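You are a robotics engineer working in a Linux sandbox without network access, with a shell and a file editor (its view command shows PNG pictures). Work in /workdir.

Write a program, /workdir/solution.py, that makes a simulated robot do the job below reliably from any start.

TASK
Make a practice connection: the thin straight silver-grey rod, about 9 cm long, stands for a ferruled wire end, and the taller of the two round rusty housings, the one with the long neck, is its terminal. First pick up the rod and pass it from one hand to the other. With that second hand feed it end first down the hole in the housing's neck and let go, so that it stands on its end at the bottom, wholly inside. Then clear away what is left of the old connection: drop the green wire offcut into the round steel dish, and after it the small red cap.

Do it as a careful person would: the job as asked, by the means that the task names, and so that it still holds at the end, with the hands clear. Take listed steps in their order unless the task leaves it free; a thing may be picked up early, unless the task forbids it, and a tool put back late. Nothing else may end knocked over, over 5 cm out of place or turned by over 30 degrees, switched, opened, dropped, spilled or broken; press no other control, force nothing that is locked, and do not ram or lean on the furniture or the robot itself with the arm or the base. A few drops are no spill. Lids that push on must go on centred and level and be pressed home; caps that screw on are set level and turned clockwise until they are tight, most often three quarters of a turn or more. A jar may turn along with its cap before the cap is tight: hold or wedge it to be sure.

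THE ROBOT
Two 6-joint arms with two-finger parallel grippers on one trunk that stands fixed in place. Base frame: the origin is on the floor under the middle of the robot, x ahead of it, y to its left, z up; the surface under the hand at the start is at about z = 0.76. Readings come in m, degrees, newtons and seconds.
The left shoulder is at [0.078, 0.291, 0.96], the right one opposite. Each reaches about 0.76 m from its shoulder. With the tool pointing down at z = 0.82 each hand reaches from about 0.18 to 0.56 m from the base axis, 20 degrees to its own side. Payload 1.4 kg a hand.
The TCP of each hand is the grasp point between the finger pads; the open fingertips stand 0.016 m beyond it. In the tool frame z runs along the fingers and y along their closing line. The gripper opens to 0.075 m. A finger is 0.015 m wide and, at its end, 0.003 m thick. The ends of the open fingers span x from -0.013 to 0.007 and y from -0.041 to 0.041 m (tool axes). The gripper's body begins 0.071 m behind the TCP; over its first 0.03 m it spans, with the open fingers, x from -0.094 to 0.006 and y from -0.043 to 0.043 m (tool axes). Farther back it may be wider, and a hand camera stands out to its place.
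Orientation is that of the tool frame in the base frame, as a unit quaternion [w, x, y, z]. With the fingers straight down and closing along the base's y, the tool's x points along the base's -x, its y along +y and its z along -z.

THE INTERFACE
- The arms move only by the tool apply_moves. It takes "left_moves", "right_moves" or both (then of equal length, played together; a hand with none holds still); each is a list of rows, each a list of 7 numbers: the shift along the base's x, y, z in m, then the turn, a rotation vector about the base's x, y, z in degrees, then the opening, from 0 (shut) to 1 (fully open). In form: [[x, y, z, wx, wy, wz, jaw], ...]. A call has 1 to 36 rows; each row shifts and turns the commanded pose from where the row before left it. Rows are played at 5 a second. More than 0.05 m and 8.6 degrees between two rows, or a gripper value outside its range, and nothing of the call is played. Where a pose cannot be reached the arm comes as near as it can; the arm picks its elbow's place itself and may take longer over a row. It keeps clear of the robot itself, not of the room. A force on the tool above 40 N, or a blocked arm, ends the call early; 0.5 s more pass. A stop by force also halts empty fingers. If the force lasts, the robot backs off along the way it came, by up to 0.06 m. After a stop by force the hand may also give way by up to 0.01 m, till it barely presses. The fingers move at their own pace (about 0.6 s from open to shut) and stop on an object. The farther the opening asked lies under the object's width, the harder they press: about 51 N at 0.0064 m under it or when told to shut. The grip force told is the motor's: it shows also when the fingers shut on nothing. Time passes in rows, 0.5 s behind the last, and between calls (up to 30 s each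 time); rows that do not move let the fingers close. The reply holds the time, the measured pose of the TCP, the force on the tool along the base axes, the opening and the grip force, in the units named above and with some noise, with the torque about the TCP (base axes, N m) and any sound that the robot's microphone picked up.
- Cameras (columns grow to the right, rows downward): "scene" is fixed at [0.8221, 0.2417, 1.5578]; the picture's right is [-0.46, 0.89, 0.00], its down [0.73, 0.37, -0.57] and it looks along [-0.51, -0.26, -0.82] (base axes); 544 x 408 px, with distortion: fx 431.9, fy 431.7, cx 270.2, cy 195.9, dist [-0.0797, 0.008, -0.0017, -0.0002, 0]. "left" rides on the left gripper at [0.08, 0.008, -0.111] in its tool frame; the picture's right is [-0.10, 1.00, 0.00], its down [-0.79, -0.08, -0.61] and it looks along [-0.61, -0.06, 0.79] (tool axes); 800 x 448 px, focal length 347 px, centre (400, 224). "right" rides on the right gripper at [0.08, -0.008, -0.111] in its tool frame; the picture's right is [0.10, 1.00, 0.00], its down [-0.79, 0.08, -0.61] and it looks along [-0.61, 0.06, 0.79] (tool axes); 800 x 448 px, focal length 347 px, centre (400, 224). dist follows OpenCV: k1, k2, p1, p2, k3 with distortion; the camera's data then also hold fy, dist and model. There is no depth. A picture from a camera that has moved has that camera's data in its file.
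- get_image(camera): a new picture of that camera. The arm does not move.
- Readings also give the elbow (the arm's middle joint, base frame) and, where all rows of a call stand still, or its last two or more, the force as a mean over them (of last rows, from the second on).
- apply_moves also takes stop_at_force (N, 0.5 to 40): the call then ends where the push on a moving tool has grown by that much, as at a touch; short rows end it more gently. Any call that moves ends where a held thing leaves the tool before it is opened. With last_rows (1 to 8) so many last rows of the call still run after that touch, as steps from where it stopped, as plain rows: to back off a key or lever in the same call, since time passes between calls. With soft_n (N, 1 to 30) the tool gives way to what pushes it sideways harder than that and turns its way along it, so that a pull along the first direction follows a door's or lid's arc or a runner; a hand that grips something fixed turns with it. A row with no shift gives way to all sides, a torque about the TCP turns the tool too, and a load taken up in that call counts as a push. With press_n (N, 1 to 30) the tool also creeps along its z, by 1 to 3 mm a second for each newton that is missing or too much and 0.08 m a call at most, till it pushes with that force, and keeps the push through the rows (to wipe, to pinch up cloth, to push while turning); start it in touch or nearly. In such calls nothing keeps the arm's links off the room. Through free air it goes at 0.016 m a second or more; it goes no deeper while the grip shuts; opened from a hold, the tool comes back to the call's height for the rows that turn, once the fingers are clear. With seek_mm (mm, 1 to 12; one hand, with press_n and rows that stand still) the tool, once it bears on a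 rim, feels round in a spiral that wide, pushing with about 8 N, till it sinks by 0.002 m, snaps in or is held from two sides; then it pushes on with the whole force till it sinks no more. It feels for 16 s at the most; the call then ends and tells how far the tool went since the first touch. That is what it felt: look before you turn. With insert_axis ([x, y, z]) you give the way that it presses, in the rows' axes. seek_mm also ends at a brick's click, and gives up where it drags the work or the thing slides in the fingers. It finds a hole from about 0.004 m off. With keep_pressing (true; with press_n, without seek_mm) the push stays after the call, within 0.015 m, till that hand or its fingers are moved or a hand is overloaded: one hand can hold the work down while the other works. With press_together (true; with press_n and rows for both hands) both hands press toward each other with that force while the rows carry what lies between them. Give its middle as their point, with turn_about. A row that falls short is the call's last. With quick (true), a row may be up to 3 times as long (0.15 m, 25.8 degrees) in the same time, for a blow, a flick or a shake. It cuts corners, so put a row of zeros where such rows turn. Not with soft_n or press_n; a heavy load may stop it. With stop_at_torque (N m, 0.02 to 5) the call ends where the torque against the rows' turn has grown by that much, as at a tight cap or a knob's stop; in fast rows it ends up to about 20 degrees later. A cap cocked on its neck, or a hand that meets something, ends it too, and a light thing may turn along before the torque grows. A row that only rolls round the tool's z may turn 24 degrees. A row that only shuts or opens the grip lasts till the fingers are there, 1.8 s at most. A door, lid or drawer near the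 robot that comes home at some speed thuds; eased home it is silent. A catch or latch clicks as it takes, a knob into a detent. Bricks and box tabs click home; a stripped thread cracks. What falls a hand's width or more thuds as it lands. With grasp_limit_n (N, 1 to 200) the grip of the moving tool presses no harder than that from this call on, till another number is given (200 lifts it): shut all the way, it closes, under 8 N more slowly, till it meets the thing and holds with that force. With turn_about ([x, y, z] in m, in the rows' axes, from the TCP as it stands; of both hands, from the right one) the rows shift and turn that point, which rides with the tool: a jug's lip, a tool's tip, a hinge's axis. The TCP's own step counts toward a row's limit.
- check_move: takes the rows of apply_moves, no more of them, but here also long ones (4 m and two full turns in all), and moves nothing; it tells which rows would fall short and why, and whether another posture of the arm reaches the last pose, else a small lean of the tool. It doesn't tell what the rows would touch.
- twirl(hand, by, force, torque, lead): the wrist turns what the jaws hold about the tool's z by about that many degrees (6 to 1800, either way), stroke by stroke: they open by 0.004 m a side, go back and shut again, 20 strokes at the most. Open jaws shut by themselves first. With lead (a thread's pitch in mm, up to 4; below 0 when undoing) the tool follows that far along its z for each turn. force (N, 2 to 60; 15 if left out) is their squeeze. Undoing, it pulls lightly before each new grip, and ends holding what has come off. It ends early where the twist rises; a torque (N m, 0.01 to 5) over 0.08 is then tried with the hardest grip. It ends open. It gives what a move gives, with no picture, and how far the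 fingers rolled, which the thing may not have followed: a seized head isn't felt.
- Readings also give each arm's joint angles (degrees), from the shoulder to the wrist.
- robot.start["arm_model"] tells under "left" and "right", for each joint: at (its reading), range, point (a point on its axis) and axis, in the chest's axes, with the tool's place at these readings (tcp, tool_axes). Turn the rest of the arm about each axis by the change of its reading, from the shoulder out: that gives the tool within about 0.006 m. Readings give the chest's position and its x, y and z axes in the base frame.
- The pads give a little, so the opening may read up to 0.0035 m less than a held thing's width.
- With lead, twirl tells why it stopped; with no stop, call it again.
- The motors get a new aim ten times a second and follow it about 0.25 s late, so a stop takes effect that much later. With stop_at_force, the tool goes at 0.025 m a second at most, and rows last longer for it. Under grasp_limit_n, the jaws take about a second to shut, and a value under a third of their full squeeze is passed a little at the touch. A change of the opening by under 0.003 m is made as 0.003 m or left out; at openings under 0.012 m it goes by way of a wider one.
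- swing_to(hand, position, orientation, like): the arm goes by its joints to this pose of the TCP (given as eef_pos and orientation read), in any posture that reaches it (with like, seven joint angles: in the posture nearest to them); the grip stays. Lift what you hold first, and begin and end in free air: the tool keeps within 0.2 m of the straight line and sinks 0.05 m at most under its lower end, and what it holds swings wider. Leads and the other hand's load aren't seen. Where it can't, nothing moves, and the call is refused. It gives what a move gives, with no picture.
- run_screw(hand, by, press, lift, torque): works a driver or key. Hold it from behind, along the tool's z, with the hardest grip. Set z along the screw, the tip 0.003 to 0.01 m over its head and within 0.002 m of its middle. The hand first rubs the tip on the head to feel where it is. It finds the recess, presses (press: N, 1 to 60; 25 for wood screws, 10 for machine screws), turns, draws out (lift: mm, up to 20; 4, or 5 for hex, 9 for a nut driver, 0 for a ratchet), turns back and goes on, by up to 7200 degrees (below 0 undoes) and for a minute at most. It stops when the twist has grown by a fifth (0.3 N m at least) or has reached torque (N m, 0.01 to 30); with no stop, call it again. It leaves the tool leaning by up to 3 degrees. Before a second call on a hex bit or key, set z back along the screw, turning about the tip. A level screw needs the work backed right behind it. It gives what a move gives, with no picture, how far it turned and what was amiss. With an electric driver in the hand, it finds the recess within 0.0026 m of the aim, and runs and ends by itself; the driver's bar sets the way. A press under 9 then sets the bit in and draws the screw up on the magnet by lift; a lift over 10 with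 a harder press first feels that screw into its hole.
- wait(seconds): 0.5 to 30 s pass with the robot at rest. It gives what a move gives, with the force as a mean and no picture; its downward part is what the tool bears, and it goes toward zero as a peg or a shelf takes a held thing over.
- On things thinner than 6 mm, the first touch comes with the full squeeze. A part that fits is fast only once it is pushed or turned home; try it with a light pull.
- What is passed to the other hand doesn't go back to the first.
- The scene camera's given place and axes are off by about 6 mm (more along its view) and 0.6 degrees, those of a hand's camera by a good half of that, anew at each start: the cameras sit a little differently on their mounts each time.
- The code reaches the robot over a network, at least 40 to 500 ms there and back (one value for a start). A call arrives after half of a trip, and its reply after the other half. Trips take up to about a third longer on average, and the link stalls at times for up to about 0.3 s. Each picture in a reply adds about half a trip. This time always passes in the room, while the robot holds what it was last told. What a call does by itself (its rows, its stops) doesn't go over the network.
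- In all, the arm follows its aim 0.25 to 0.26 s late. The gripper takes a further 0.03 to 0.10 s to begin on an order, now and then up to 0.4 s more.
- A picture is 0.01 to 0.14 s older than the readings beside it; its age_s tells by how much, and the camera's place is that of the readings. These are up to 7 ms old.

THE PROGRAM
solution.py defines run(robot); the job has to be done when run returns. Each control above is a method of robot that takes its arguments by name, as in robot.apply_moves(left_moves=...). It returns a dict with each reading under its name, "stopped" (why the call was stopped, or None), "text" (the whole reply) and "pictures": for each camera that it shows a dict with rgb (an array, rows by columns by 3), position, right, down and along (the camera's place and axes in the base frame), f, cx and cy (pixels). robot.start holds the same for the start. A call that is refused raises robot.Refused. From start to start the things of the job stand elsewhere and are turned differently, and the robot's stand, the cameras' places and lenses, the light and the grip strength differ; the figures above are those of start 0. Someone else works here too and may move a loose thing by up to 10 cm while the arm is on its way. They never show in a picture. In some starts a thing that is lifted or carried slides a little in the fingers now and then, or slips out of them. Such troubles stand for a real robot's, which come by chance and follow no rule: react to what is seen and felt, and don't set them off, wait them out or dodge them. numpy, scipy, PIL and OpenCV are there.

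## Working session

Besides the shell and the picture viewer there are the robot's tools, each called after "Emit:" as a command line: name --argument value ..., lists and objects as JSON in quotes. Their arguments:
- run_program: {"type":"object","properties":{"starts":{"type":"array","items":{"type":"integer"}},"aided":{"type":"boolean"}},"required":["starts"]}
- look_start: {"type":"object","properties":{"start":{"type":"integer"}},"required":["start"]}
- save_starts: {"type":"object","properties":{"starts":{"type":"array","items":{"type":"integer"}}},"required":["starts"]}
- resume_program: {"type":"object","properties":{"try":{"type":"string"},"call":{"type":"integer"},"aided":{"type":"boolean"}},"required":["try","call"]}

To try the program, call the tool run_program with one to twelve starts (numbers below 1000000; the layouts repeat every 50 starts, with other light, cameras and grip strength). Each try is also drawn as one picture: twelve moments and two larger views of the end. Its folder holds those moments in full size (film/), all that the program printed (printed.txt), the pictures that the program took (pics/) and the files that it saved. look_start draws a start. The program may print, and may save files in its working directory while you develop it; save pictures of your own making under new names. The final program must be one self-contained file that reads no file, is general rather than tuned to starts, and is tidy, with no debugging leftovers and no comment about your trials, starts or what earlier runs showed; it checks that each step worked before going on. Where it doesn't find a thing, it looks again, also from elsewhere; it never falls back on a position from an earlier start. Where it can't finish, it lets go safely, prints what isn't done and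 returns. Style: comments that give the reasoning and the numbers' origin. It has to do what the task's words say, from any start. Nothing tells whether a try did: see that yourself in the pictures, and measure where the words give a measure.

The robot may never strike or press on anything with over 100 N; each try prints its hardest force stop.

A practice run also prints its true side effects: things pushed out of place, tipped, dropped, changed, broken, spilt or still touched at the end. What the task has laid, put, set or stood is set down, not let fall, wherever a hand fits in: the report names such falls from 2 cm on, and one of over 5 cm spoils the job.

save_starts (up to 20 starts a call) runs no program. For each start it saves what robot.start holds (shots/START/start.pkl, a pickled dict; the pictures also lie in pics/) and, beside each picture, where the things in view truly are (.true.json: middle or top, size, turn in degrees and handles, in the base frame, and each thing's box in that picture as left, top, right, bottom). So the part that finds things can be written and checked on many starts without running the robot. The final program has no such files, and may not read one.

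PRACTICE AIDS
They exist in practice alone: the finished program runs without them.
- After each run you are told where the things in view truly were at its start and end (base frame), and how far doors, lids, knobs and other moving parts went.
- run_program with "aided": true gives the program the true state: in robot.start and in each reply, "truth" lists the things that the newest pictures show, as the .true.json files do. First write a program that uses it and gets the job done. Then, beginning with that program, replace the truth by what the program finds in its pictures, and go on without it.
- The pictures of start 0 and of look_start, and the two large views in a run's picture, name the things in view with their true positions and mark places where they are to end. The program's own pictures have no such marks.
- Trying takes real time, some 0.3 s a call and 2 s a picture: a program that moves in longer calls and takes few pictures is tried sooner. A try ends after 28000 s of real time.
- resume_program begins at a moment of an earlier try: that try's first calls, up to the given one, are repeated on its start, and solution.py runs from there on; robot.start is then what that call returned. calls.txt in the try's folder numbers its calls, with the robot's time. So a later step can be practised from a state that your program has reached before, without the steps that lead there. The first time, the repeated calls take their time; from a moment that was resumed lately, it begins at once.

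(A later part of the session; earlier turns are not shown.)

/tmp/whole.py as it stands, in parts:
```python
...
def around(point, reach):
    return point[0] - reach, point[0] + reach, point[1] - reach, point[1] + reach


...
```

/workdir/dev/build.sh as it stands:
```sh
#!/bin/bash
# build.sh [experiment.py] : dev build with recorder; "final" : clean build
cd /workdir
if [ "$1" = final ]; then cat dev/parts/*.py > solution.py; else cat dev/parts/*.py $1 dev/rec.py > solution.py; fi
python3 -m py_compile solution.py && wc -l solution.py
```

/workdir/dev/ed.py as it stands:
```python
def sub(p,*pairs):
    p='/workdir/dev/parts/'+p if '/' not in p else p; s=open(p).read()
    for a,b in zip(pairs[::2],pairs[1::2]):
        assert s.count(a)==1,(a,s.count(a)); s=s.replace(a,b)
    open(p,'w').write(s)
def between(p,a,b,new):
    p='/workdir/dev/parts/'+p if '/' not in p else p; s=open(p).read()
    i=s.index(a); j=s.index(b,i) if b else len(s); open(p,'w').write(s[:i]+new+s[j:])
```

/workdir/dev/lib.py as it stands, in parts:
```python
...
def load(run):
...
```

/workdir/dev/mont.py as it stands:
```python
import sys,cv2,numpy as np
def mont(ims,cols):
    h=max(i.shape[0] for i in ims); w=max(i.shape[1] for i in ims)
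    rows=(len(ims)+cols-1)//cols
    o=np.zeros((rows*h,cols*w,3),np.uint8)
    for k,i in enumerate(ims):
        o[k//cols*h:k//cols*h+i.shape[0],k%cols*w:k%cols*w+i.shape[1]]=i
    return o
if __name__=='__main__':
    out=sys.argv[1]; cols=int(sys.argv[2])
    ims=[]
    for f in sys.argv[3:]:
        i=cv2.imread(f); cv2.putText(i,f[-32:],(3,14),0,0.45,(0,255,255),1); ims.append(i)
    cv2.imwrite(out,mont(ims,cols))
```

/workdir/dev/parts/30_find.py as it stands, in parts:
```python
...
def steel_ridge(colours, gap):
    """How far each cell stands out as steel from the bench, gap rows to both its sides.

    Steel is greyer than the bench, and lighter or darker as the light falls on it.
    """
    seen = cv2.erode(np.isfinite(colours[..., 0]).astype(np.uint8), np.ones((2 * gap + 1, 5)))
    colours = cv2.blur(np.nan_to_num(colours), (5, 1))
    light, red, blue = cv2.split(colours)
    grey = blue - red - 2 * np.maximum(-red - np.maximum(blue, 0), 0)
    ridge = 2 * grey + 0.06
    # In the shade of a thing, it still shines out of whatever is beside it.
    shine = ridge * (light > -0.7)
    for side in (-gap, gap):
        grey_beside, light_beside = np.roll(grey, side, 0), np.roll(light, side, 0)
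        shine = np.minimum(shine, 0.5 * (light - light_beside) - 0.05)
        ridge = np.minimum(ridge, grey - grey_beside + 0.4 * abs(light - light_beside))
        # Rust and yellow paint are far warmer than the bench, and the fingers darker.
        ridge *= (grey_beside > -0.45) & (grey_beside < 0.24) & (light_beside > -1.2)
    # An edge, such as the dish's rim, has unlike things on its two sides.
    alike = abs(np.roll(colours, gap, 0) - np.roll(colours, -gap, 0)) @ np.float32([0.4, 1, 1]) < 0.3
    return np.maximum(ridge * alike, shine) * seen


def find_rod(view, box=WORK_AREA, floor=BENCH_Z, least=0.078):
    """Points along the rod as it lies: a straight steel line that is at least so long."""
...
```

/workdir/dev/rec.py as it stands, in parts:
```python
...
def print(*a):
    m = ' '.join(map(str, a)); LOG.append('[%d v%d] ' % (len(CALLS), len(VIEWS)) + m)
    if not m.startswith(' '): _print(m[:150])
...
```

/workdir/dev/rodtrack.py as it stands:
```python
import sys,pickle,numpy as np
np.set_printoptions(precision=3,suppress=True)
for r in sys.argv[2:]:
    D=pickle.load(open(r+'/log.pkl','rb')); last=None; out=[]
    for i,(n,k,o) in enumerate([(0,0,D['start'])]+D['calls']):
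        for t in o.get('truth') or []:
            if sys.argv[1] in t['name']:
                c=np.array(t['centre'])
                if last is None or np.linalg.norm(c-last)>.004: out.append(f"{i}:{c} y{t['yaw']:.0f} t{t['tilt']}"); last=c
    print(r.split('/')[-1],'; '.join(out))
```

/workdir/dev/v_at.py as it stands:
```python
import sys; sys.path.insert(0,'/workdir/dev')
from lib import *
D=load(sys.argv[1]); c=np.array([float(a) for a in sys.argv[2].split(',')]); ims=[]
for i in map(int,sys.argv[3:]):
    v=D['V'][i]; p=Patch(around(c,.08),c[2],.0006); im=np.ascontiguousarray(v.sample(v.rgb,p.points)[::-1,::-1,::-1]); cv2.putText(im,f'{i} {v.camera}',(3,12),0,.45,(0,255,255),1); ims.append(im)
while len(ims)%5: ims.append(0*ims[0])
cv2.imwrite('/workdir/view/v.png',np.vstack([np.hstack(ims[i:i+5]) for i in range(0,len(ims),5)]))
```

```bash
cd /workdir/dev && python3 - <<'E'
from ed import *
sub('30_find.py','shine = np.minimum(shine, 0.5 * (light - light_beside) - 0.05)','shine = np.minimum(shine, np.minimum(light - light_beside, grey - grey_beside - 0.08))')
E
cat > /tmp/t.py <<'E'
import sys; sys.path.insert(0,'/workdir/dev')
from lib import *
D=load('013_start34'); c=np.array([.5,-.058,.762])
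for i in list(range(16,27)):
    v=D['V'][i]; f=find_rod(v); g=find_rod(v,around(c,.08)); h=find_rod(v,around(c,.08),least=.04)
    print(i,v.camera,*[None if a is None else (a[0,:2],a[-1,:2],round(np.linalg.norm(a[0]-a[-1]),3)) for a in (f,g,h)])
E
python3 /tmp/t.py | sed 's/array//g; s/np.float64//g'; nproc; timeout 550 python3 t_rod.py ../runs/013_* ../runs/011_* | sed 's/np.float64//g' | cut -c1-200
```

```text
16 scene None None (([ 0.509, -0.101]), ([ 0.497, -0.053]), (0.049))
17 left None (([ 0.511, -0.102]), ([ 0.488, -0.02 ]), (0.085)) (([ 0.511, -0.102]), ([ 0.493, -0.036]), (0.069))
18 left None None None
19 left None None (([ 0.511, -0.103]), ([ 0.492, -0.034]), (0.071))
20 left None None (([ 0.512, -0.102]), ([ 0.493, -0.038]), (0.067))
21 left None None None
22 right (([ 0.512, -0.103]), ([ 0.488, -0.02 ]), (0.086)) (([ 0.511, -0.1  ]), ([ 0.488, -0.018]), (0.085)) (([ 0.511, -0.1  ]), ([ 0.488, -0.018]), (0.085))
23 right None None None
24 right (([ 0.512, -0.102]), ([ 0.488, -0.021]), (0.084)) (([ 0.511, -0.101]), ([ 0.488, -0.02 ]), (0.084)) (([ 0.511, -0.101]), ([ 0.488, -0.02 ]), (0.084))
25 right (([ 0.512, -0.103]), ([ 0.489, -0.022]), (0.084)) (([ 0.511, -0.101]), ([ 0.488, -0.019]), (0.085)) (([ 0.511, -0.101]), ([ 0.488, -0.019]), (0.085))
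26 right None None (([ 0.51 , -0.099]), ([ 0.493, -0.041]), (0.061))
2
013_start30 miss/ok/false [np.int64(7), 17, 0] 18:along -7 29:along -5
013_start31 miss/ok/false [np.int64(15), 11, 0] 26:along -5
013_start32 miss/ok/false [np.int64(5), 9, 0] 
013_start33 miss/ok/false [np.int64(15), 12, 0] 26:pickmiss 27:along 6
013_start34 miss/ok/false [np.int64(42), 16, 0] 38:pickmiss 39:pickmiss 40:pickmiss
013_start35 miss/ok/false [np.int64(6), 14, 0] 
013_start36 miss/ok/false [np.int64(4), 13, 0] 
013_start37 miss/ok/false [np.int64(8), 9, 0] 17:along -4
011_start10 miss/ok/false [np.int64(5), 9, 0] 
011_start11 miss/ok/false [np.int64(6), 8, 0] 
011_start12 miss/ok/false [np.int64(6), 8, 0] 
011_start14 miss/ok/false [np.int64(5), 9, 0] 
011_start15 miss/ok/false [np.int64(6), 8, 0] 
011_start16 miss/ok/false [np.int64(8), 6, 0] 
011_start18 miss/ok/false [np.int64(5), 9, 0] 
011_start4 miss/ok/false [np.int64(7), 7, 0] 
011_start5 miss/ok/false [np.int64(3), 11, 0] 
011_start6 miss/ok/false [np.int64(8), 6, 0] 
011_start7 miss/ok/false [np.int64(4), 10, 0] 
011_start8 miss/ok/false [np.int64(6), 8, 0] 
```

```bash
cd /workdir && dev/build.sh dev/inject.py
```

```text
1861 solution.py
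```

Emit:
run_program --starts '[31,34,38,39,21,22,23,24,25,26]' --aided true

```text
start 31: the program ran to its end; ended at 854 s after 355 calls; force stops 0; side effects: none; picture: runs/014_start31/film.png
truly, at the start (base frame, m): welding rod stub middle [0.426, -0.188, 0.762], turned -86.0 degrees; green wire offcut middle [0.531, 0.204, 0.762], turned 127.0 degrees; steel parts dish middle [0.373, 0.152, 0.781], turned -91.0 degrees; red thread cap middle [0.443, -0.035, 0.768], turned -15.0 degrees; nut middle [0.353, 0.192, 0.778], turned -91.0 degrees; nut middle [0.373, 0.132, 0.778], turned -91.0 degrees; tall bearing housing middle [0.56, 0.05, 0.819], turned -90.0 degrees; yellow cold chisel middle [0.621, -0.135, 0.771], turned 62.0 degrees
truly, at the end (base frame, m): tall housing bush top [0.56, 0.05, 0.76], turned -115.0 degrees; green wire offcut middle [0.372, 0.147, 0.776], turned 71.0 degrees; steel parts dish middle [0.373, 0.152, 0.781], turned -91.0 degrees; red thread cap middle [0.395, 0.199, 0.789], turned -65.0 degrees; nut middle [0.353, 0.192, 0.778], turned -91.0 degrees; nut middle [0.373, 0.132, 0.778], turned -91.0 degrees; slatted gate leaf middle [0.364, -0.641, 1.186], turned to 0.0 degrees (shut 0.0, open 170.0); lattice gate middle [0.476, -0.586, 1.183], turned to 0.0 degrees (shut 32.0, open -35.0); swarf crumb middle [0.615, -0.459, 0.762], turned 10.0 degrees
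truly, parts that move: slatted gate leaf turns from 0 (shut) to 170 (open) degrees: 0 at the start, 0 to 0 on the way, 0 at the end; lattice gate turns from 32 (shut) to -35 (open) degrees: 0 at the start, 0 to 0 on the way, 0 at the end
Setback: INJECTED slip of giver at [ 0.377 -0.045  0.855].
Setback: the right hand found no free way.
Setback: the right arm stopped: a pose was out of its reach.
Setback: the right arm stopped: a pose was out of its reach.
Setback: INJECTED slip of second at [0.506 0.006 0.927].
The rod went down the hole and is nowhere outside, but does not show in the dark.
Setback: INJECTED slip of wire at [0.494 0.191 0.836].
Setback: INJECTED slip of cap at [0.431 0.008 0.836].
Done.
[real s 1006 pictures 78 ]

start 34: the program ran to its end; ended at 468 s after 237 calls; force stops 0; side effects: none; picture: runs/014_start34/film.png
truly, at the start (base frame, m): welding rod stub middle [0.433, -0.159, 0.762], turned -81.0 degrees; green wire offcut middle [0.576, 0.128, 0.762], turned -27.0 degrees; steel parts dish middle [0.332, 0.042, 0.781], turned 65.0 degrees; red thread cap middle [0.387, -0.116, 0.768], turned 159.0 degrees; nut middle [0.34, 0.06, 0.778], turned 65.0 degrees; nut middle [0.333, -0.003, 0.778], turned 65.0 degrees; tall bearing housing middle [0.56, 0.0, 0.819], turned -90.0 degrees; yellow cold chisel middle [0.621, -0.185, 0.771], turned 62.0 degrees
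truly, at the end (base frame, m): welding rod stub middle [0.557, -0.002, 0.8], turned -34.0 degrees; tall housing bush top [0.56, 0.0, 0.76], turned -115.0 degrees; green wire offcut middle [0.339, 0.05, 0.776], turned -114.0 degrees; steel parts dish middle [0.332, 0.042, 0.781], turned 65.0 degrees; red thread cap middle [0.307, 0.024, 0.782], turned -177.0 degrees; nut middle [0.34, 0.06, 0.778], turned 65.0 degrees; lattice gate middle [0.476, -0.636, 1.183], turned to 0.0 degrees (shut 32.0, open -35.0); short bearing housing middle [0.605, 0.411, 0.794], turned -43.0 degrees; slatted gate leaf middle [0.364, -0.691, 1.186], turned to 0.0 degrees (shut 0.0, open 170.0); nut middle [0.333, -0.003, 0.778], turned 65.0 degrees; yellow cold chisel middle [0.621, -0.185, 0.771], turned 62.0 degrees
truly, parts that move: lattice gate turns from 32 (shut) to -35 (open) degrees: 0 at the start, 0 to 0 on the way, 0 at the end; slatted gate leaf turns from 0 (shut) to 170 (open) degrees: 0 at the start, 0 to 0 on the way, 0 at the end
Setback: INJECTED slip of giver at [ 0.475 -0.067  0.857].
Setback: INJECTED slip of second at [0.44  0.112 0.876].
Setback: INJECTED slip of wire at [0.551 0.118 0.805].
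Setback: INJECTED slip of cap at [ 0.384 -0.116  0.794].
Done.
[real s 568 pictures 49 ]

start 38: the program ran to its end; ended at 740 s after 344 calls; force stops 0; side effects: none; picture: runs/014_start38/film.png
truly, at the start (base frame, m): welding rod stub middle [0.491, -0.137, 0.762], turned -54.0 degrees; green wire offcut middle [0.566, 0.181, 0.762], turned -85.0 degrees; steel parts dish middle [0.353, 0.072, 0.781], turned -21.0 degrees; red thread cap middle [0.39, -0.075, 0.768], turned -31.0 degrees; nut middle [0.308, 0.068, 0.778], turned -21.0 degrees; nut middle [0.372, 0.065, 0.778], turned -21.0 degrees; slatted gate leaf middle [0.364, -0.691, 1.186], turned to 0.0 degrees (shut 0.0, open 170.0); lattice gate middle [0.476, -0.636, 1.183], turned to 0.0 degrees (shut 32.0, open -35.0); tall bearing housing middle [0.56, 0.0, 0.819], turned -90.0 degrees; swarf crumb middle [0.615, -0.509, 0.762], turned 10.0 degrees; rusty wire offcut middle [0.611, -0.535, 0.761], turned -112.0 degrees
truly, at the end (base frame, m): welding rod stub middle [0.526, -0.076, 0.762], turned -179.0 degrees; tall housing bush top [0.56, 0.0, 0.76], turned -115.0 degrees; green wire offcut middle [0.566, 0.181, 0.762], turned -85.0 degrees; steel parts dish middle [0.353, 0.072, 0.781], turned -21.0 degrees; red thread cap middle [0.39, -0.075, 0.768], turned -31.0 degrees; nut middle [0.308, 0.068, 0.778], turned -21.0 degrees; nut middle [0.372, 0.065, 0.778], turned -21.0 degrees; lattice gate middle [0.476, -0.636, 1.183], turned to 0.0 degrees (shut 32.0, open -35.0); slatted gate leaf middle [0.364, -0.691, 1.186], turned to 0.0 degrees (shut 0.0, open 170.0); short bearing housing middle [0.605, 0.411, 0.794], turned -43.0 degrees; yellow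 cold chisel middle [0.621, -0.185, 0.771], turned 62.0 degrees
truly, parts that move: slatted gate leaf turns from 0 (shut) to 170 (open) degrees: 0 at the start, 0 to 0 on the way, 0 at the end; lattice gate turns from 32 (shut) to -35 (open) degrees: 0 at the start, 0 to 0 on the way, 0 at the end
Setback: INJECTED slip of giver at [ 0.49  -0.136  0.792].
Setback: INJECTED slip of second at [ 0.448 -0.058  0.908].
Setback: the rod did not come up with the hand.
Setback: the rod did not come up with the hand.
Setback: the rod is not to be seen.
Setback: the rod is not to be seen.
Setback: the rod is no longer where it was seen.
Setback: the rod is no longer where it was seen.
Not done: passing the rod and standing it in the housing; dropping the green wire into the dish; dropping the red cap into the dish.
[real s 814 pictures 95 ]

start 39: the program ran to its end; ended at 455 s after 229 calls; force stops 0; side effects: none; picture: runs/014_start39/film.png
truly, at the start (base frame, m): welding rod stub middle [0.511, -0.14, 0.762], turned -72.0 degrees; green wire offcut middle [0.615, 0.136, 0.762], turned 166.0 degrees; steel parts dish middle [0.359, 0.115, 0.781], turned -15.0 degrees; red thread cap middle [0.444, -0.049, 0.768], turned -149.0 degrees; nut middle [0.315, 0.106, 0.778], turned -15.0 degrees; nut middle [0.378, 0.11, 0.778], turned -15.0 degrees; slatted gate leaf middle [0.364, -0.691, 1.186], turned to 0.0 degrees (shut 0.0, open 170.0); lattice gate middle [0.476, -0.636, 1.183], turned to 0.0 degrees (shut 32.0, open -35.0); tall bearing housing middle [0.56, 0.0, 0.819], turned -90.0 degrees; swarf crumb middle [0.615, -0.509, 0.762], turned 10.0 degrees; rusty wire offcut middle [0.611, -0.535, 0.761], turned -112.0 degrees
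truly, at the end (base frame, m): tall housing bush top [0.56, 0.0, 0.76], turned -115.0 degrees; green wire offcut middle [0.342, 0.113, 0.776], turned 48.0 degrees; steel parts dish middle [0.359, 0.115, 0.781], turned -15.0 degrees; red thread cap middle [0.371, 0.145, 0.782], turned -97.0 degrees; nut middle [0.315, 0.106, 0.778], turned -15.0 degrees; nut middle [0.378, 0.11, 0.778], turned -15.0 degrees; lattice gate middle [0.476, -0.636, 1.183], turned to 0.0 degrees (shut 32.0, open -35.0); short bearing housing middle [0.605, 0.411, 0.794], turned -43.0 degrees; slatted gate leaf middle [0.364, -0.691, 1.186], turned to 0.0 degrees (shut 0.0, open 170.0); yellow cold chisel middle [0.621, -0.185, 0.771], turned 62.0 degrees
truly, parts that move: slatted gate leaf turns from 0 (shut) to 170 (open) degrees: 0 at the start, 0 to 0 on the way, 0 at the end; lattice gate turns from 32 (shut) to -35 (open) degrees: 0 at the start, 0 to 0 on the way, 0 at the end
Setback: INJECTED slip of second at [ 0.554 -0.001  0.934].
Setback: INJECTED slip of wire at [0.588 0.137 0.801].
Setback: INJECTED slip of cap at [0.4   0.051 0.881].
Done.
[real s 561 pictures 54 ]

start 21: the program ran to its end; ended at 474 s after 247 calls; force stops 0; side effects: none; picture: runs/014_start21/film.png
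truly, at the start (base frame, m): welding rod stub middle [0.455, -0.122, 0.762], turned -90.0 degrees; green wire offcut middle [0.485, 0.267, 0.762], turned 102.0 degrees; steel parts dish middle [0.335, 0.118, 0.781], turned 109.0 degrees; red thread cap middle [0.372, -0.036, 0.768], turned -114.0 degrees; nut middle [0.329, 0.137, 0.778], turned 109.0 degrees; nut middle [0.367, 0.086, 0.778], turned 109.0 degrees; slatted gate leaf middle [0.364, -0.691, 1.186], turned to 0.0 degrees (shut 0.0, open 170.0); lattice gate middle [0.477, -0.636, 1.183], turned to 0.0 degrees (shut 32.0, open -35.0); tall bearing housing middle [0.56, 0.0, 0.819], turned -90.0 degrees; swarf crumb middle [0.615, -0.509, 0.762], turned 10.0 degrees; rusty wire offcut middle [0.611, -0.535, 0.761], turned -112.0 degrees; swarf crumb middle [0.605, -0.56, 0.762], turned 60.0 degrees; rusty wire offcut middle [0.628, -0.564, 0.761], turned -134.0 degrees; steel wire offcut middle [0.646, -0.523, 0.761], turned -167.0 degrees
truly, at the end (base frame, m): tall housing bush top [0.56, 0.0, 0.76], turned -115.0 degrees; green wire offcut middle [0.325, 0.104, 0.776], turned -154.0 degrees; steel parts dish middle [0.335, 0.118, 0.781], turned 109.0 degrees; red thread cap middle [0.349, 0.101, 0.782], turned -5.0 degrees; nut middle [0.329, 0.137, 0.778], turned 109.0 degrees; nut middle [0.367, 0.086, 0.778], turned 109.0 degrees; short bearing housing middle [0.605, 0.411, 0.794], turned -43.0 degrees; lattice gate middle [0.477, -0.636, 1.183], turned to 0.0 degrees (shut 32.0, open -35.0); slatted gate leaf middle [0.364, -0.691, 1.186], turned to 0.0 degrees (shut 0.0, open 170.0); yellow cold chisel middle [0.621, -0.185, 0.771], turned 62.0 degrees
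truly, parts that move: slatted gate leaf turns from 0 (shut) to 170 (open) degrees: 0 at the start, 0 to 0 on the way, 0 at the end; lattice gate turns from 32 (shut) to -35 (open) degrees: 0 at the start, 0 to 0 on the way, 0 at the end
Setback: INJECTED slip of giver at [ 0.341 -0.062  0.84 ].
Setback: INJECTED slip of second at [0.551 0.006 0.933].
Setback: INJECTED slip of wire at [0.446 0.206 0.837].
Setback: INJECTED slip of cap at [0.376 0.007 0.851].
Done.
[real s 592 pictures 55 ]

start 22: the program ran to its end; ended at 305 s after 169 calls; force stops 0; side effects: none; picture: runs/014_start22/film.png
truly, at the start (base frame, m): welding rod stub middle [0.446, -0.234, 0.762], turned -22.0 degrees; green wire offcut middle [0.56, 0.173, 0.762], turned 62.0 degrees; steel parts dish middle [0.381, 0.14, 0.781], turned 107.0 degrees; red thread cap middle [0.405, -0.107, 0.768], turned -13.0 degrees; nut middle [0.375, 0.159, 0.778], turned 107.0 degrees; nut middle [0.412, 0.108, 0.778], turned 107.0 degrees; slatted gate leaf middle [0.364, -0.691, 1.186], turned to 0.0 degrees (shut 0.0, open 170.0); lattice gate middle [0.476, -0.636, 1.183], turned to 0.0 degrees (shut 32.0, open -35.0); tall bearing housing middle [0.56, 0.0, 0.819], turned -90.0 degrees; swarf crumb middle [0.615, -0.509, 0.762], turned 10.0 degrees; swarf crumb middle [0.605, -0.56, 0.762], turned 60.0 degrees; rusty wire offcut middle [0.611, -0.535, 0.761], turned -112.0 degrees; rusty wire offcut middle [0.628, -0.564, 0.761], turned -134.0 degrees; steel wire offcut middle [0.646, -0.523, 0.761], turned -167.0 degrees
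truly, at the end (base frame, m): tall housing bush top [0.56, 0.0, 0.76], turned -115.0 degrees; green wire offcut middle [0.427, 0.133, 0.783], turned -167.0 degrees; steel parts dish middle [0.381, 0.14, 0.781], turned 107.0 degrees; red thread cap middle [0.342, 0.135, 0.782], turned 16.0 degrees; nut middle [0.375, 0.159, 0.778], turned 107.0 degrees; nut middle [0.412, 0.107, 0.778], turned 108.0 degrees; lattice gate middle [0.476, -0.636, 1.183], turned to 0.0 degrees (shut 32.0, open -35.0); slatted gate leaf middle [0.364, -0.691, 1.186], turned to 0.0 degrees (shut 0.0, open 170.0); short bearing housing middle [0.605, 0.411, 0.794], turned -43.0 degrees; yellow cold chisel middle [0.621, -0.185, 0.771], turned 62.0 degrees
truly, parts that move: slatted gate leaf turns from 0 (shut) to 170 (open) degrees: 0 at the start, 0 to 0 on the way, 0 at the end; lattice gate turns from 32 (shut) to -35 (open) degrees: 0 at the start, 0 to 0 on the way, 0 at the end
Setback: INJECTED slip of second at [0.56  0.003 0.834].
Setback: INJECTED slip of wire at [0.393 0.151 0.883].
Setback: INJECTED slip of cap at [0.371 0.123 0.82 ].
Done.
[real s 407 pictures 38 ]

start 23: the program ran to its end; ended at 651 s after 337 calls; force stops 0; side effects: none; picture: runs/014_start23/film.png
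truly, at the start (base frame, m): welding rod stub middle [0.36, -0.197, 0.762], turned 30.0 degrees; green wire offcut middle [0.618, 0.086, 0.762], turned 68.0 degrees; steel parts dish middle [0.368, 0.048, 0.781], turned -10.0 degrees; red thread cap middle [0.433, -0.158, 0.768], turned -125.0 degrees; nut middle [0.325, 0.035, 0.778], turned -10.0 degrees; nut middle [0.388, 0.045, 0.778], turned -10.0 degrees; tall bearing housing middle [0.56, -0.05, 0.819], turned -90.0 degrees; yellow cold chisel middle [0.621, -0.235, 0.771], turned 62.0 degrees; short bearing housing middle [0.605, 0.361, 0.794], turned -43.0 degrees
truly, at the end (base frame, m): tall housing bush top [0.56, -0.05, 0.76], turned -115.0 degrees; green wire offcut middle [0.349, 0.038, 0.776], turned 25.0 degrees; steel parts dish middle [0.368, 0.048, 0.781], turned -10.0 degrees; red thread cap middle [0.401, 0.078, 0.782], turned 91.0 degrees; nut middle [0.325, 0.035, 0.778], turned -10.0 degrees; nut middle [0.388, 0.045, 0.778], turned -10.0 degrees; short bearing housing middle [0.605, 0.361, 0.794], turned -43.0 degrees; yellow cold chisel middle [0.621, -0.235, 0.771], turned 62.0 degrees; lattice gate middle [0.476, -0.686, 1.183], turned to 0.0 degrees (shut 32.0, open -35.0)
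truly, parts that move: lattice gate turns from 32 (shut) to -35 (open) degrees: 0 at the start, 0 to 0 on the way, 0 at the end; slatted gate leaf turns from 0 (shut) to 170 (open) degrees: 0 at the start, 0 to 0 on the way, 0 at the end
Setback: INJECTED slip of giver at [ 0.359 -0.194  0.799].
Setback: INJECTED slip of second at [ 0.463 -0.047  0.885].
Setback: the rod did not come up with the hand.
Setback: the rod sat badly for feeding.
The rod went down the hole and is nowhere outside, but does not show in the dark.
Setback: INJECTED slip of wire at [0.628 0.094 0.784].
Setback: INJECTED slip of cap at [ 0.414 -0.036  0.894].
Done.
[real s 744 pictures 75 ]

start 24: the program ran to its end; ended at 626 s after 246 calls; force stops 0; side effects: none; picture: runs/014_start24/film.png
truly, at the start (base frame, m): welding rod stub middle [0.409, -0.079, 0.762], turned -133.0 degrees; tall housing bush top [0.56, 0.05, 0.76], turned -115.0 degrees; green wire offcut middle [0.637, 0.241, 0.762], turned -96.0 degrees; steel parts dish middle [0.39, 0.207, 0.781], turned 172.0 degrees; red thread cap middle [0.419, -0.01, 0.768], turned -171.0 degrees; nut middle [0.37, 0.21, 0.778], turned 172.0 degrees; nut middle [0.432, 0.221, 0.778], turned 172.0 degrees; slatted gate leaf middle [0.364, -0.641, 1.186], turned to 0.0 degrees (shut 0.0, open 170.0); lattice gate middle [0.477, -0.586, 1.183], turned to 0.0 degrees (shut 32.0, open -35.0); tall bearing housing middle [0.56, 0.05, 0.819], turned -90.0 degrees; swarf crumb middle [0.605, -0.51, 0.762], turned 60.0 degrees; swarf crumb middle [0.615, -0.459, 0.762], turned 10.0 degrees; rusty wire offcut middle [0.611, -0.485, 0.761], turned -112.0 degrees; rusty wire offcut middle [0.628, -0.514, 0.761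], turned -134.0 degrees; steel wire offcut middle [0.646, -0.473, 0.761], turned -167.0 degrees; rusty wire offcut middle [0.658, -0.479, 0.761], turned -146.0 degrees
truly, at the end (base frame, m): tall housing bush top [0.56, 0.05, 0.76], turned -115.0 degrees; green wire offcut middle [0.419, 0.215, 0.776], turned -173.0 degrees; steel parts dish middle [0.39, 0.207, 0.781], turned 172.0 degrees; red thread cap middle [0.378, 0.179, 0.782], turned -108.0 degrees; nut middle [0.37, 0.21, 0.778], turned 172.0 degrees; nut middle [0.433, 0.221, 0.778], turned 172.0 degrees; slatted gate leaf middle [0.364, -0.641, 1.186], turned to 0.0 degrees (shut 0.0, open 170.0); lattice gate middle [0.477, -0.586, 1.183], turned to 0.0 degrees (shut 32.0, open -35.0); short bearing housing middle [0.605, 0.461, 0.794], turned -43.0 degrees; swarf crumb middle [0.615, -0.459, 0.762], turned 10.0 degrees
truly, parts that move: slatted gate leaf turns from 0 (shut) to 170 (open) degrees: 0 at the start, 0 to 0 on the way, 0 at the end; lattice gate turns from 32 (shut) to -35 (open) degrees: 0 at the start, 0 to 0 on the way, 0 at the end
Setback: the right arm stopped: a pose was out of its reach.
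Setback: INJECTED slip of giver at [0.377 0.016 0.84 ].
Setback: the right hand found no free way.
Setback: the right hand found no free way.
Setback: INJECTED slip of second at [0.558 0.046 0.921].
Setback: INJECTED slip of wire at [0.401 0.209 0.829].
Setback: INJECTED slip of cap at [ 0.419 -0.013  0.791].
Done.
[real s 747 pictures 54 ]

start 25: the program ran to its end; ended at 457 s after 231 calls; force stops 0; side effects: none; picture: runs/014_start25/film.png
truly, at the start (base frame, m): welding rod stub middle [0.502, -0.079, 0.762], turned 15.0 degrees; green wire offcut middle [0.472, 0.3, 0.762], turned 20.0 degrees; steel parts dish middle [0.348, 0.132, 0.781], turned -178.0 degrees; red thread cap middle [0.387, -0.012, 0.768], turned -63.0 degrees; nut middle [0.328, 0.131, 0.778], turned -178.0 degrees; nut middle [0.387, 0.154, 0.778], turned -178.0 degrees; slatted gate leaf middle [0.364, -0.641, 1.186], turned to 0.0 degrees (shut 0.0, open 170.0); lattice gate middle [0.476, -0.586, 1.183], turned to 0.0 degrees (shut 32.0, open -35.0); tall bearing housing middle [0.56, 0.05, 0.819], turned -90.0 degrees; swarf crumb middle [0.615, -0.459, 0.762], turned 10.0 degrees; rusty wire offcut middle [0.611, -0.485, 0.761], turned -112.0 degrees; rusty wire offcut middle [0.628, -0.514, 0.761], turned -134.0 degrees; short bearing housing middle [0.605, 0.461, 0.794], turned -43.0 degrees; steel wire offcut middle [0.646, -0.473, 0.761], turned -167.0 degrees; rusty wire offcut middle [0.658, -0.479, 0.761], turned -146.0 degrees
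truly, at the end (base frame, m): tall housing bush top [0.56, 0.05, 0.76], turned -115.0 degrees; green wire offcut middle [0.339, 0.14, 0.776], turned -33.0 degrees; steel parts dish middle [0.348, 0.132, 0.781], turned -178.0 degrees; red thread cap middle [0.383, 0.113, 0.782], turned -179.0 degrees; nut middle [0.328, 0.131, 0.778], turned -178.0 degrees; nut middle [0.387, 0.153, 0.778], turned -178.0 degrees; slatted gate leaf middle [0.364, -0.641, 1.186], turned to 0.0 degrees (shut 0.0, open 170.0); lattice gate middle [0.476, -0.586, 1.183], turned to 0.0 degrees (shut 32.0, open -35.0); short bearing housing middle [0.605, 0.461, 0.794], turned -43.0 degrees; swarf crumb middle [0.615, -0.459, 0.762], turned 10.0 degrees
truly, parts that move: slatted gate leaf turns from 0 (shut) to 170 (open) degrees: 0 at the start, 0 to 0 on the way, 0 at the end; lattice gate turns from 32 (shut) to -35 (open) degrees: 0 at the start, 0 to 0 on the way, 0 at the end
Setback: INJECTED slip of giver at [ 0.434 -0.079  0.809].
Setback: INJECTED slip of second at [0.56  0.051 0.926].
Setback: INJECTED slip of wire at [0.434 0.21  0.847].
Setback: INJECTED slip of cap at [0.355 0.127 0.917].
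Done.
[real s 582 pictures 54 ]

start 26: the program ran to its end; ended at 288 s after 156 calls; force stops 0; side effects: none; picture: runs/014_start26/film.png
truly, at the start (base frame, m): welding rod stub middle [0.436, -0.157, 0.762], turned 38.0 degrees; green wire offcut middle [0.581, 0.189, 0.762], turned -69.0 degrees; steel parts dish middle [0.338, 0.148, 0.781], turned 26.0 degrees; red thread cap middle [0.389, -0.074, 0.768], turned -133.0 degrees; nut middle [0.311, 0.112, 0.778], turned 26.0 degrees; nut middle [0.356, 0.157, 0.778], turned 26.0 degrees; tall bearing housing middle [0.56, 0.05, 0.819], turned -90.0 degrees; yellow cold chisel middle [0.621, -0.135, 0.771], turned 62.0 degrees
truly, at the end (base frame, m): tall housing bush top [0.56, 0.05, 0.76], turned -115.0 degrees; green wire offcut middle [0.326, 0.136, 0.776], turned -17.0 degrees; steel parts dish middle [0.338, 0.148, 0.781], turned 26.0 degrees; red thread cap middle [0.335, 0.108, 0.785], turned -61.0 degrees; nut middle [0.356, 0.157, 0.778], turned 27.0 degrees; nut middle [0.311, 0.112, 0.778], turned 26.0 degrees; slatted gate leaf middle [0.364, -0.641, 1.186], turned to 0.0 degrees (shut 0.0, open 170.0); lattice gate middle [0.476, -0.586, 1.183], turned to 0.0 degrees (shut 32.0, open -35.0); swarf crumb middle [0.615, -0.459, 0.762], turned 10.0 degrees
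truly, parts that move: slatted gate leaf turns from 0 (shut) to 170 (open) degrees: 0 at the start, 0 to 0 on the way, 0 at the end; lattice gate turns from 32 (shut) to -35 (open) degrees: 0 at the start, 0 to 0 on the way, 0 at the end
Setback: INJECTED slip of second at [0.556 0.052 0.889].
Setback: INJECTED slip of wire at [0.381 0.141 0.912].
Setback: INJECTED slip of cap at [0.351 0.136 0.913].
Done.
[real s 372 pictures 35 ]
```

```bash
cd /workdir && dev/build.sh; cut -c1-190 runs/014_start38/trace.txt | head -40; cd dev; python3 rodtrack.py welding ../runs/014_start38 | tr ';' '\n' | tail -14; echo; cut -c1-190 ../runs/014_start24/trace.txt | head -24;  python3 t_self.py ../runs/014_start24 ../runs/014_start31 | cut -c1-250
```

```text
1832 solution.py
[48 t99 v16] settle: right miss [ 0.6 -0.3 -7.5] F [1.6, -0.6, 5.1]
[49 t100 v16] grip: right to 0.000 f200: gap 0.0028 force 54.5 z -0.0005
[53 v16] Setback: INJECTED slip of giver at [ 0.49  -0.136  0.792].
[66 t130 v19] settle: right miss [ 4.9 -1.2 -7.6] F [-8.3, -2.9, 5.5]
[67 t132 v19] grip: right to 0.000 f200: gap 0.0028 force 55.4 z -0.0008
[68 t133 v19] pick: rod right p[ 0.497 -0.144  0.813] h-53 s-0 t0 m26 root [-31.6  -0.   13.5] tip [55.4 -0.  13.5] gap 0.0028
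[68 t133 v19] meeting: 2.3 p[ 0.343 -0.098  0.84 ] h-79 s-11 t-46 m32 wanted [-4.7  0.   2.4] [44.1  0.  72. ]
[78 t150 v22] inspect: right root [-29.9   0.    9.9] tip [55.   0.  14.3] gap 0.0028 err [1.9 1.3 1.9]
[78 t150 v22] taking: 0.4 p[ 0.333 -0.052  0.869] h41 s-40 t6 m24
[87 t161 v23] grip: left to 0.000 f200: gap 0.0032 force 55.3 z 0.0929
[90 t169 v23] hand_over: root [-4.2 -0.   2.6] tip [44.6 -0.  72.3] gap 0.0032
[92 v23]    [note 92 heard thud ]
[94 v23] Setback: INJECTED slip of second at [ 0.448 -0.058  0.908].
[127 t246 v32] settle: left miss [ 0.7  0.3 -7.8] F [-5.7, 6.2, 7.0]
[128 t247 v32] grip: left to 0.000 f200: gap 0.0 force 42.6 z 0.0042
[129 v32] Setback: the rod did not come up with the hand.
[144 t283 v35] settle: left miss [ 1.6 -0.4 -9.3] F [1.0, -3.7, 3.9]
[145 t284 v35] grip: left to 0.000 f200: gap 0.0 force 42.7 z 0.0006
[146 v35] Setback: the rod did not come up with the hand.
[185 v47]   bore left True 13.748017072184432 0.14813542
[188 v48]   bore left True 12.02236463598339 0.18758202
[191 v49]   bore left True 15.153470522139346 0.123135805
[196 v50]   bore right True 16.594432053406873 0.2178433
[199 v51]   bore right True 12.45806858618435 0.1731143
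[202 v52]   bore right True 17.20912962566956 0.19421148
[202 v52] Setback: the rod is not to be seen.
[241 v64]   bore left True 13.995847103084753 0.1316464
[244 v65]   bore left True 11.927810538858045 0.19929361
[247 v66]   bore left True 15.9729008929079 0.14674687
[252 v67]   bore right True 17.2117180042533 0.2809894
[255 v68]   bore right True 13.183957811866186 0.16130304
[258 v69]   bore right True 17.20688016529621 0.17577672
[258 v69] Setback: the rod is not to be seen.
[300 v82] Setback: the rod is no longer where it was seen.
[342 v95] Setback: the rod is no longer where it was seen.
[344 v95] Not done: passing the rod and standing it in the housing; dropping the green wire into the dish; dropping the red cap into the dish.
014_start38 0:[ 0.491 -0.137  0.762] y-54 t0
 50:[ 0.49  -0.138  0.791] y-53 t1
 51:[ 0.491 -0.137  0.762] y-53 t0
 68:[ 0.491 -0.137  0.799] y-53 t0
 69:[ 0.343 -0.099  0.853] y-90 t47
 74:[ 0.337 -0.083  0.838] y-90 t47
 91:[ 0.448 -0.06   0.907] y-91 t65
 128:[ 0.526 -0.081  0.762] y180 t83
 145:[ 0.526 -0.077  0.762] y-178 t3

[48 t119 v16] settle: right miss [ 0.7  0.9 -7.4] F [1.2, 2.0, 5.4]
[49 t121 v16] grip: right to 0.000 f200: gap 0.0029 force 56.9 z -0.0006
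[50 t123 v16] pick: rod right p[ 0.415 -0.072  0.813] h47 s0 t6 m38 root [-30.2  -0.   17.4] tip [53.4  0.   8.6] gap 0.0029
[50 t123 v16] meeting: 1.5 p[0.382 0.004 0.842] h-68 s-21 t-43 m17 wanted [-3.5  0.   1.6] [39.   0.  75.3]
[57 v17] Setback: the right arm stopped: a pose was out of its reach.
[60 t158 v17] meeting: 1.6 p[0.416 0.018 0.855] h-46 s26 t-28 m47 wanted [-3.5  0.   1.6] [39.   0.  75.3]
[64 v17] Setback: INJECTED slip of giver at [0.377 0.016 0.84 ].
[77 t196 v20] settle: left miss [ 2.  -0.8 -7.1] F [-1.1, 2.2, 7.1]
[78 t198 v20] grip: left to 0.000 f200: gap 0.0034 force 57.1 z -0.0009
[79 t200 v20] pick: rod left p[0.363 0.072 0.813] h-82 s-0 t-1 m42 root [-30.9   0.   13.5] tip [54.1 -0.  13.5] gap 0.0034
[79 t200 v20] meeting: 1.7 p[ 0.402 -0.104  0.855] h60 s0 t-30 m15 wanted [-5.8  0.   3.2] [48.9  0.  68.4]
[82 v20] Setback: the right hand found no free way.
[83 t221 v20] meeting: 1.7 p[ 0.402 -0.104  0.855] h60 s0 t-30 m15 wanted [-5.8  0.   3.2] [48.9  0.  68.4]
[86 v20] Setback: the right hand found no free way.
[87 t241 v20] meeting: 1.7 p[ 0.402 -0.104  0.855] h60 s0 t-30 m15 wanted [-5.8  0.   3.2] [48.9  0.  68.4]
[97 t264 v23] inspect: left root [-30.9   0.   16.1] tip [54.   0.  14.6] gap 0.0034 err [-0.5 -1.9 -1.2]
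[97 t264 v23] taking: 0.5 p[ 0.368 -0.145  0.866] h-73 s51 t4 m14
[105 t280 v24] grip: right to 0.000 f200: gap 0.0031 force 57.1 z 0.0925
[108 t290 v24] hand_over: root [-4.6 -0.   2.6] tip [50.3 -0.  67.5] gap 0.0029
[118 t310 v27] inspect: right root [-4.6  0.   1.5] tip [51.3  0.  65.4] gap 0.0026 err [-0.7 -1.3  0.4]
[123 v27]    [note 123 heard thud ]
[126 v27] Setback: INJECTED slip of second at [0.558 0.046 0.921].
[165 v39]   bore right True 12.16462023402012 0.5335579
[178 t471 v42] settle: left miss [ 1.9 -0.1 -7.1] F [-7.2, 2.2, 5.9]Traceback (most recent call last):
  File "/workdir/dev/t_self.py", line 14, in <module>
    h=l.split()[0]; rows=np.array(k[h+'_moves']); print(r,i,l[52:],'| of',len(rows),'t',round(o['time']-D['calls'][i-1][2]['time'],1),'\n    ',gap(D,o),o['left_joint angles'],o['right_joint angles'])
                                                                                                        ~~~~~~~~~~~~~~~~~~^^^^^^^^
KeyError: 'time'
```

```bash
cd /workdir/dev && sed -i "s/round(o\['time'\]-D\['calls'\]\[i-1\]\[2\]\['time'\],1)/0/; /p0=np.array/d" t_self.py && python3 t_self.py ../runs/014_start24 ../runs/014_start31 | cut -c1-250; cut -c1-190 ../runs/014_start31/trace.txt | sed -n 5,22p; python3 v_at.py 014_start38 0.526,-0.08,0.762 23 24 25 26 27 28 29 30 31 32 33 34 35 36 37; python3 - <<'E'
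from lib import *
D=load('014_start38')
for i in range(23,37):
    v=D['V'][i]; f=find_rod(v,around([.526,-.08],.08)); g=find_rod(v,around([.526,-.08],.08),least=.04); print(i,v.camera,v.tag[:40],v.call,*[None if a is None else a[[0,-1],:2].ravel() for a in (f,g)])
for c in range(120,147):
    n,k,o=D['calls'][c]
    if 'left_eef_pos' in o: print(c,n,o['left_eef_pos'],o['left_ft_force'],o['left_opening'])
E
```

```text
014_start24 55 m can: row 4 (row 4: the arm would meet the other arm; short by 0.004 m and 0.0 degrees) | of 4 t 0 
     0.046 L-87 [-0.004 -0.04   0.015  0.   ] R-19 [-0.012 -0.03  -0.08   0.024] [60.6, 19.1, 0.0, 95.0, 50.3, 130.7, 55.5] [23.3, 57.3, 0.0, 71.1, 72.0, 45.0, 91.5]
014_start31 114 m can: row 11 (row 11: the arm would meet the robot's body; short by 0.005 m and 4.0 degrees) | of 31 t 0 
     0.021 L-14 [ 0.085  0.    -0.118  0.03 ] R-24 [-0.078  0.    -0.08   0.024] [37.1, 56.3, 0.0, 60.8, 55.4, 58.2, 94.6] [52.9, 13.9, 0.0, 127.6, 36.4, 146.6, 52.7]
014_start31 121 m can: row 36 (row 36: the arm would meet the other arm; short by 0.011 m and 4.0 degrees) | of 36 t 0 
     0.022 L-8 [0. 0. 0. 0.] R-36 [-0.07   0.056 -0.042  0.   ] [34.9, 55.3, 0.0, 58.1, 59.7, 58.1, 92.9] [54.3, 12.0, 0.0, 88.0, 65.8, 129.4, 69.8]
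[54 v16] Setback: INJECTED slip of giver at [ 0.377 -0.045  0.855].
[97 t231 v28] settle: left miss [ 0.   0.3 -6.7] F [1.5, 0.6, 5.3]
[98 t232 v28] grip: left to 0.000 f200: gap 0.0033 force 57.6 z -0.0013
[99 t234 v28] pick: rod left p[0.361 0.018 0.812] h-84 s-0 t-1 m36 root [-24.   -0.   13.5] tip [56.   0.  13.5] gap 0.0033
[99 t234 v28] meeting: 1.7 p[ 0.403 -0.102  0.854] h60 s0 t-30 m23 wanted [-6.8  0.   4.2] [53.3  0.  64.3]
[102 v28] Setback: the right hand found no free way.
[103 t255 v28] meeting: 1.7 p[ 0.403 -0.102  0.854] h60 s0 t-30 m23 wanted [-6.8  0.   4.2] [53.3  0.  64.3]
[113 t281 v31] inspect: left root [-23.    0.   13.5] tip [62.   0.  13.5] gap 0.0033 err [ 0.6 -1.  -1. ]
[113 t281 v31] taking: 0.5 p[ 0.365 -0.148  0.871] h-74 s51 t8 m17
[116 v31] Setback: the right arm stopped: a pose was out of its reach.
[119 t307 v31] meeting: 1.7 p[ 0.405 -0.098  0.851] h60 s0 t-30 m24 wanted [-6.8  0.   4.2] [53.3  0.  64.3]
[123 v31] Setback: the right arm stopped: a pose was out of its reach.
[125 t335 v31] meeting: 1.7 p[ 0.405 -0.098  0.851] h60 s0 t-30 m24 wanted [-6.8  0.   4.2] [53.3  0.  64.3]
[135 t355 v34] inspect: left root [-22.    0.   14.9] tip [63.   0.  13.4] gap 0.0033 err [-0.1 -1.8 -0.8]
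[135 t355 v34] taking: 0.5 p[ 0.37  -0.144  0.871] h-72 s51 t10 m19
[146 t378 v35] grip: right to 0.000 f200: gap 0.0033 force 58.1 z 0.0952
[149 t388 v35] hand_over: root [-7.1  0.   4.4] tip [53.1  0.  64.4] gap 0.003
[153 v35] Setback: INJECTED slip of second at [0.506 0.006 0.927].
23 scene views_of_bench < locate < connect < pers 97 [ 0.565 -0.079  0.478 -0.072] [ 0.547 -0.078  0.478 -0.072]
24 left views_of_bench < locate < connect < pers 100 None None
25 left views_of_bench < locate < connect < pers 103 None None
26 left views_of_bench < locate < connect < pers 106 None [ 0.546 -0.079  0.479 -0.073]
27 left views_of_bench < locate < connect < pers 109 None None
28 left views_of_bench < locate < connect < pers 112 None None
29 right views_of_bench < locate < connect < pers 116 [ 0.566 -0.079  0.48  -0.071] [ 0.566 -0.079  0.48  -0.071]
30 left views_of < pick < g < connect 121 [ 0.566 -0.08   0.479 -0.072] [ 0.566 -0.08   0.479 -0.072]
31 left pick < g < connect < persist 125 [ 0.566 -0.08   0.479 -0.072] [ 0.566 -0.08   0.479 -0.072]
32 scene views_of_bench < locate < connect < pers 133 [ 0.482 -0.08   0.57  -0.08 ] [ 0.571 -0.08   0.482 -0.08 ]
33 left views_of < pick < g < connect 137 [ 0.483 -0.079  0.569 -0.08 ] [ 0.483 -0.079  0.569 -0.08 ]
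34 left pick < g < connect < persist 141 [ 0.483 -0.08   0.568 -0.08 ] [ 0.483 -0.08   0.568 -0.08 ]
35 scene views_of_bench < locate < connect < pers 149 None [ 0.481 -0.076  0.526 -0.074]
36 left views_of_bench < locate < connect < pers 152 None None
121 apply_moves [0.4645, -0.0856, 0.831] [-3.0, 4.7, 0.7] 0.0308
122 apply_moves [0.4917, -0.066, 0.819] [-5.7, 6.0, 0.3] 0.0308
123 wait [0.4918, -0.0659, 0.819] [-4.3, 5.9, 1.1] 0.0308
125 apply_moves [0.4912, -0.0669, 0.7881] [-0.1, -1.5, 2.2] 0.0308
126 apply_moves [0.4918, -0.0676, 0.7794] [-5.7, 6.2, 7.0] 0.0308
127 apply_moves [0.4986, -0.0727, 0.7836] [-2.7, 2.3, 3.4] 0.0
128 apply_moves [0.4968, -0.0689, 0.8171] [2.9, -4.9, -3.5] 0.0
129 wait [0.4969, -0.0691, 0.8184] [1.9, -1.3, -1.5] 0.0
130 apply_moves [0.275, 0.3311, 0.9953] [0.5, -1.2, -1.1] 0.0
131 apply_moves [0.2684, 0.3384, 1.0028] [-1.3, -1.8, -2.2] 0.0
133 apply_moves [0.2682, 0.3383, 1.0033] [-1.2, 0.2, -3.7] 0.075
134 apply_moves [0.4678, -0.0896, 0.8338] [0.1, -1.4, -0.2] 0.075
135 wait [0.4674, -0.09, 0.8336] [-2.5, 5.1, 0.7] 0.075
137 apply_moves [0.4676, -0.0901, 0.8333] [-2.3, 4.1, 0.4] 0.0308
138 apply_moves [0.4943, -0.0723, 0.8203] [-6.4, 7.8, 1.7] 0.0308
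139 wait [0.4944, -0.0723, 0.8204] [-5.7, 5.6, 0.6] 0.0308
141 apply_moves [0.4941, -0.0716, 0.7873] [-1.0, 1.1, 1.5] 0.0308
142 apply_moves [0.4937, -0.0762, 0.7884] [4.2, -3.8, 0.6] 0.0308
143 apply_moves [0.4927, -0.0739, 0.781] [1.0, -3.7, 3.9] 0.0308
144 apply_moves [0.4954, -0.0764, 0.7801] [2.3, -2.6, 1.6] 0.0
145 apply_moves [0.4924, -0.0762, 0.8151] [-1.4, 0.4, -2.1] 0.0
146 wait [0.4926, -0.0762, 0.8154] [-0.4, 0.2, -2.1] 0.0
```

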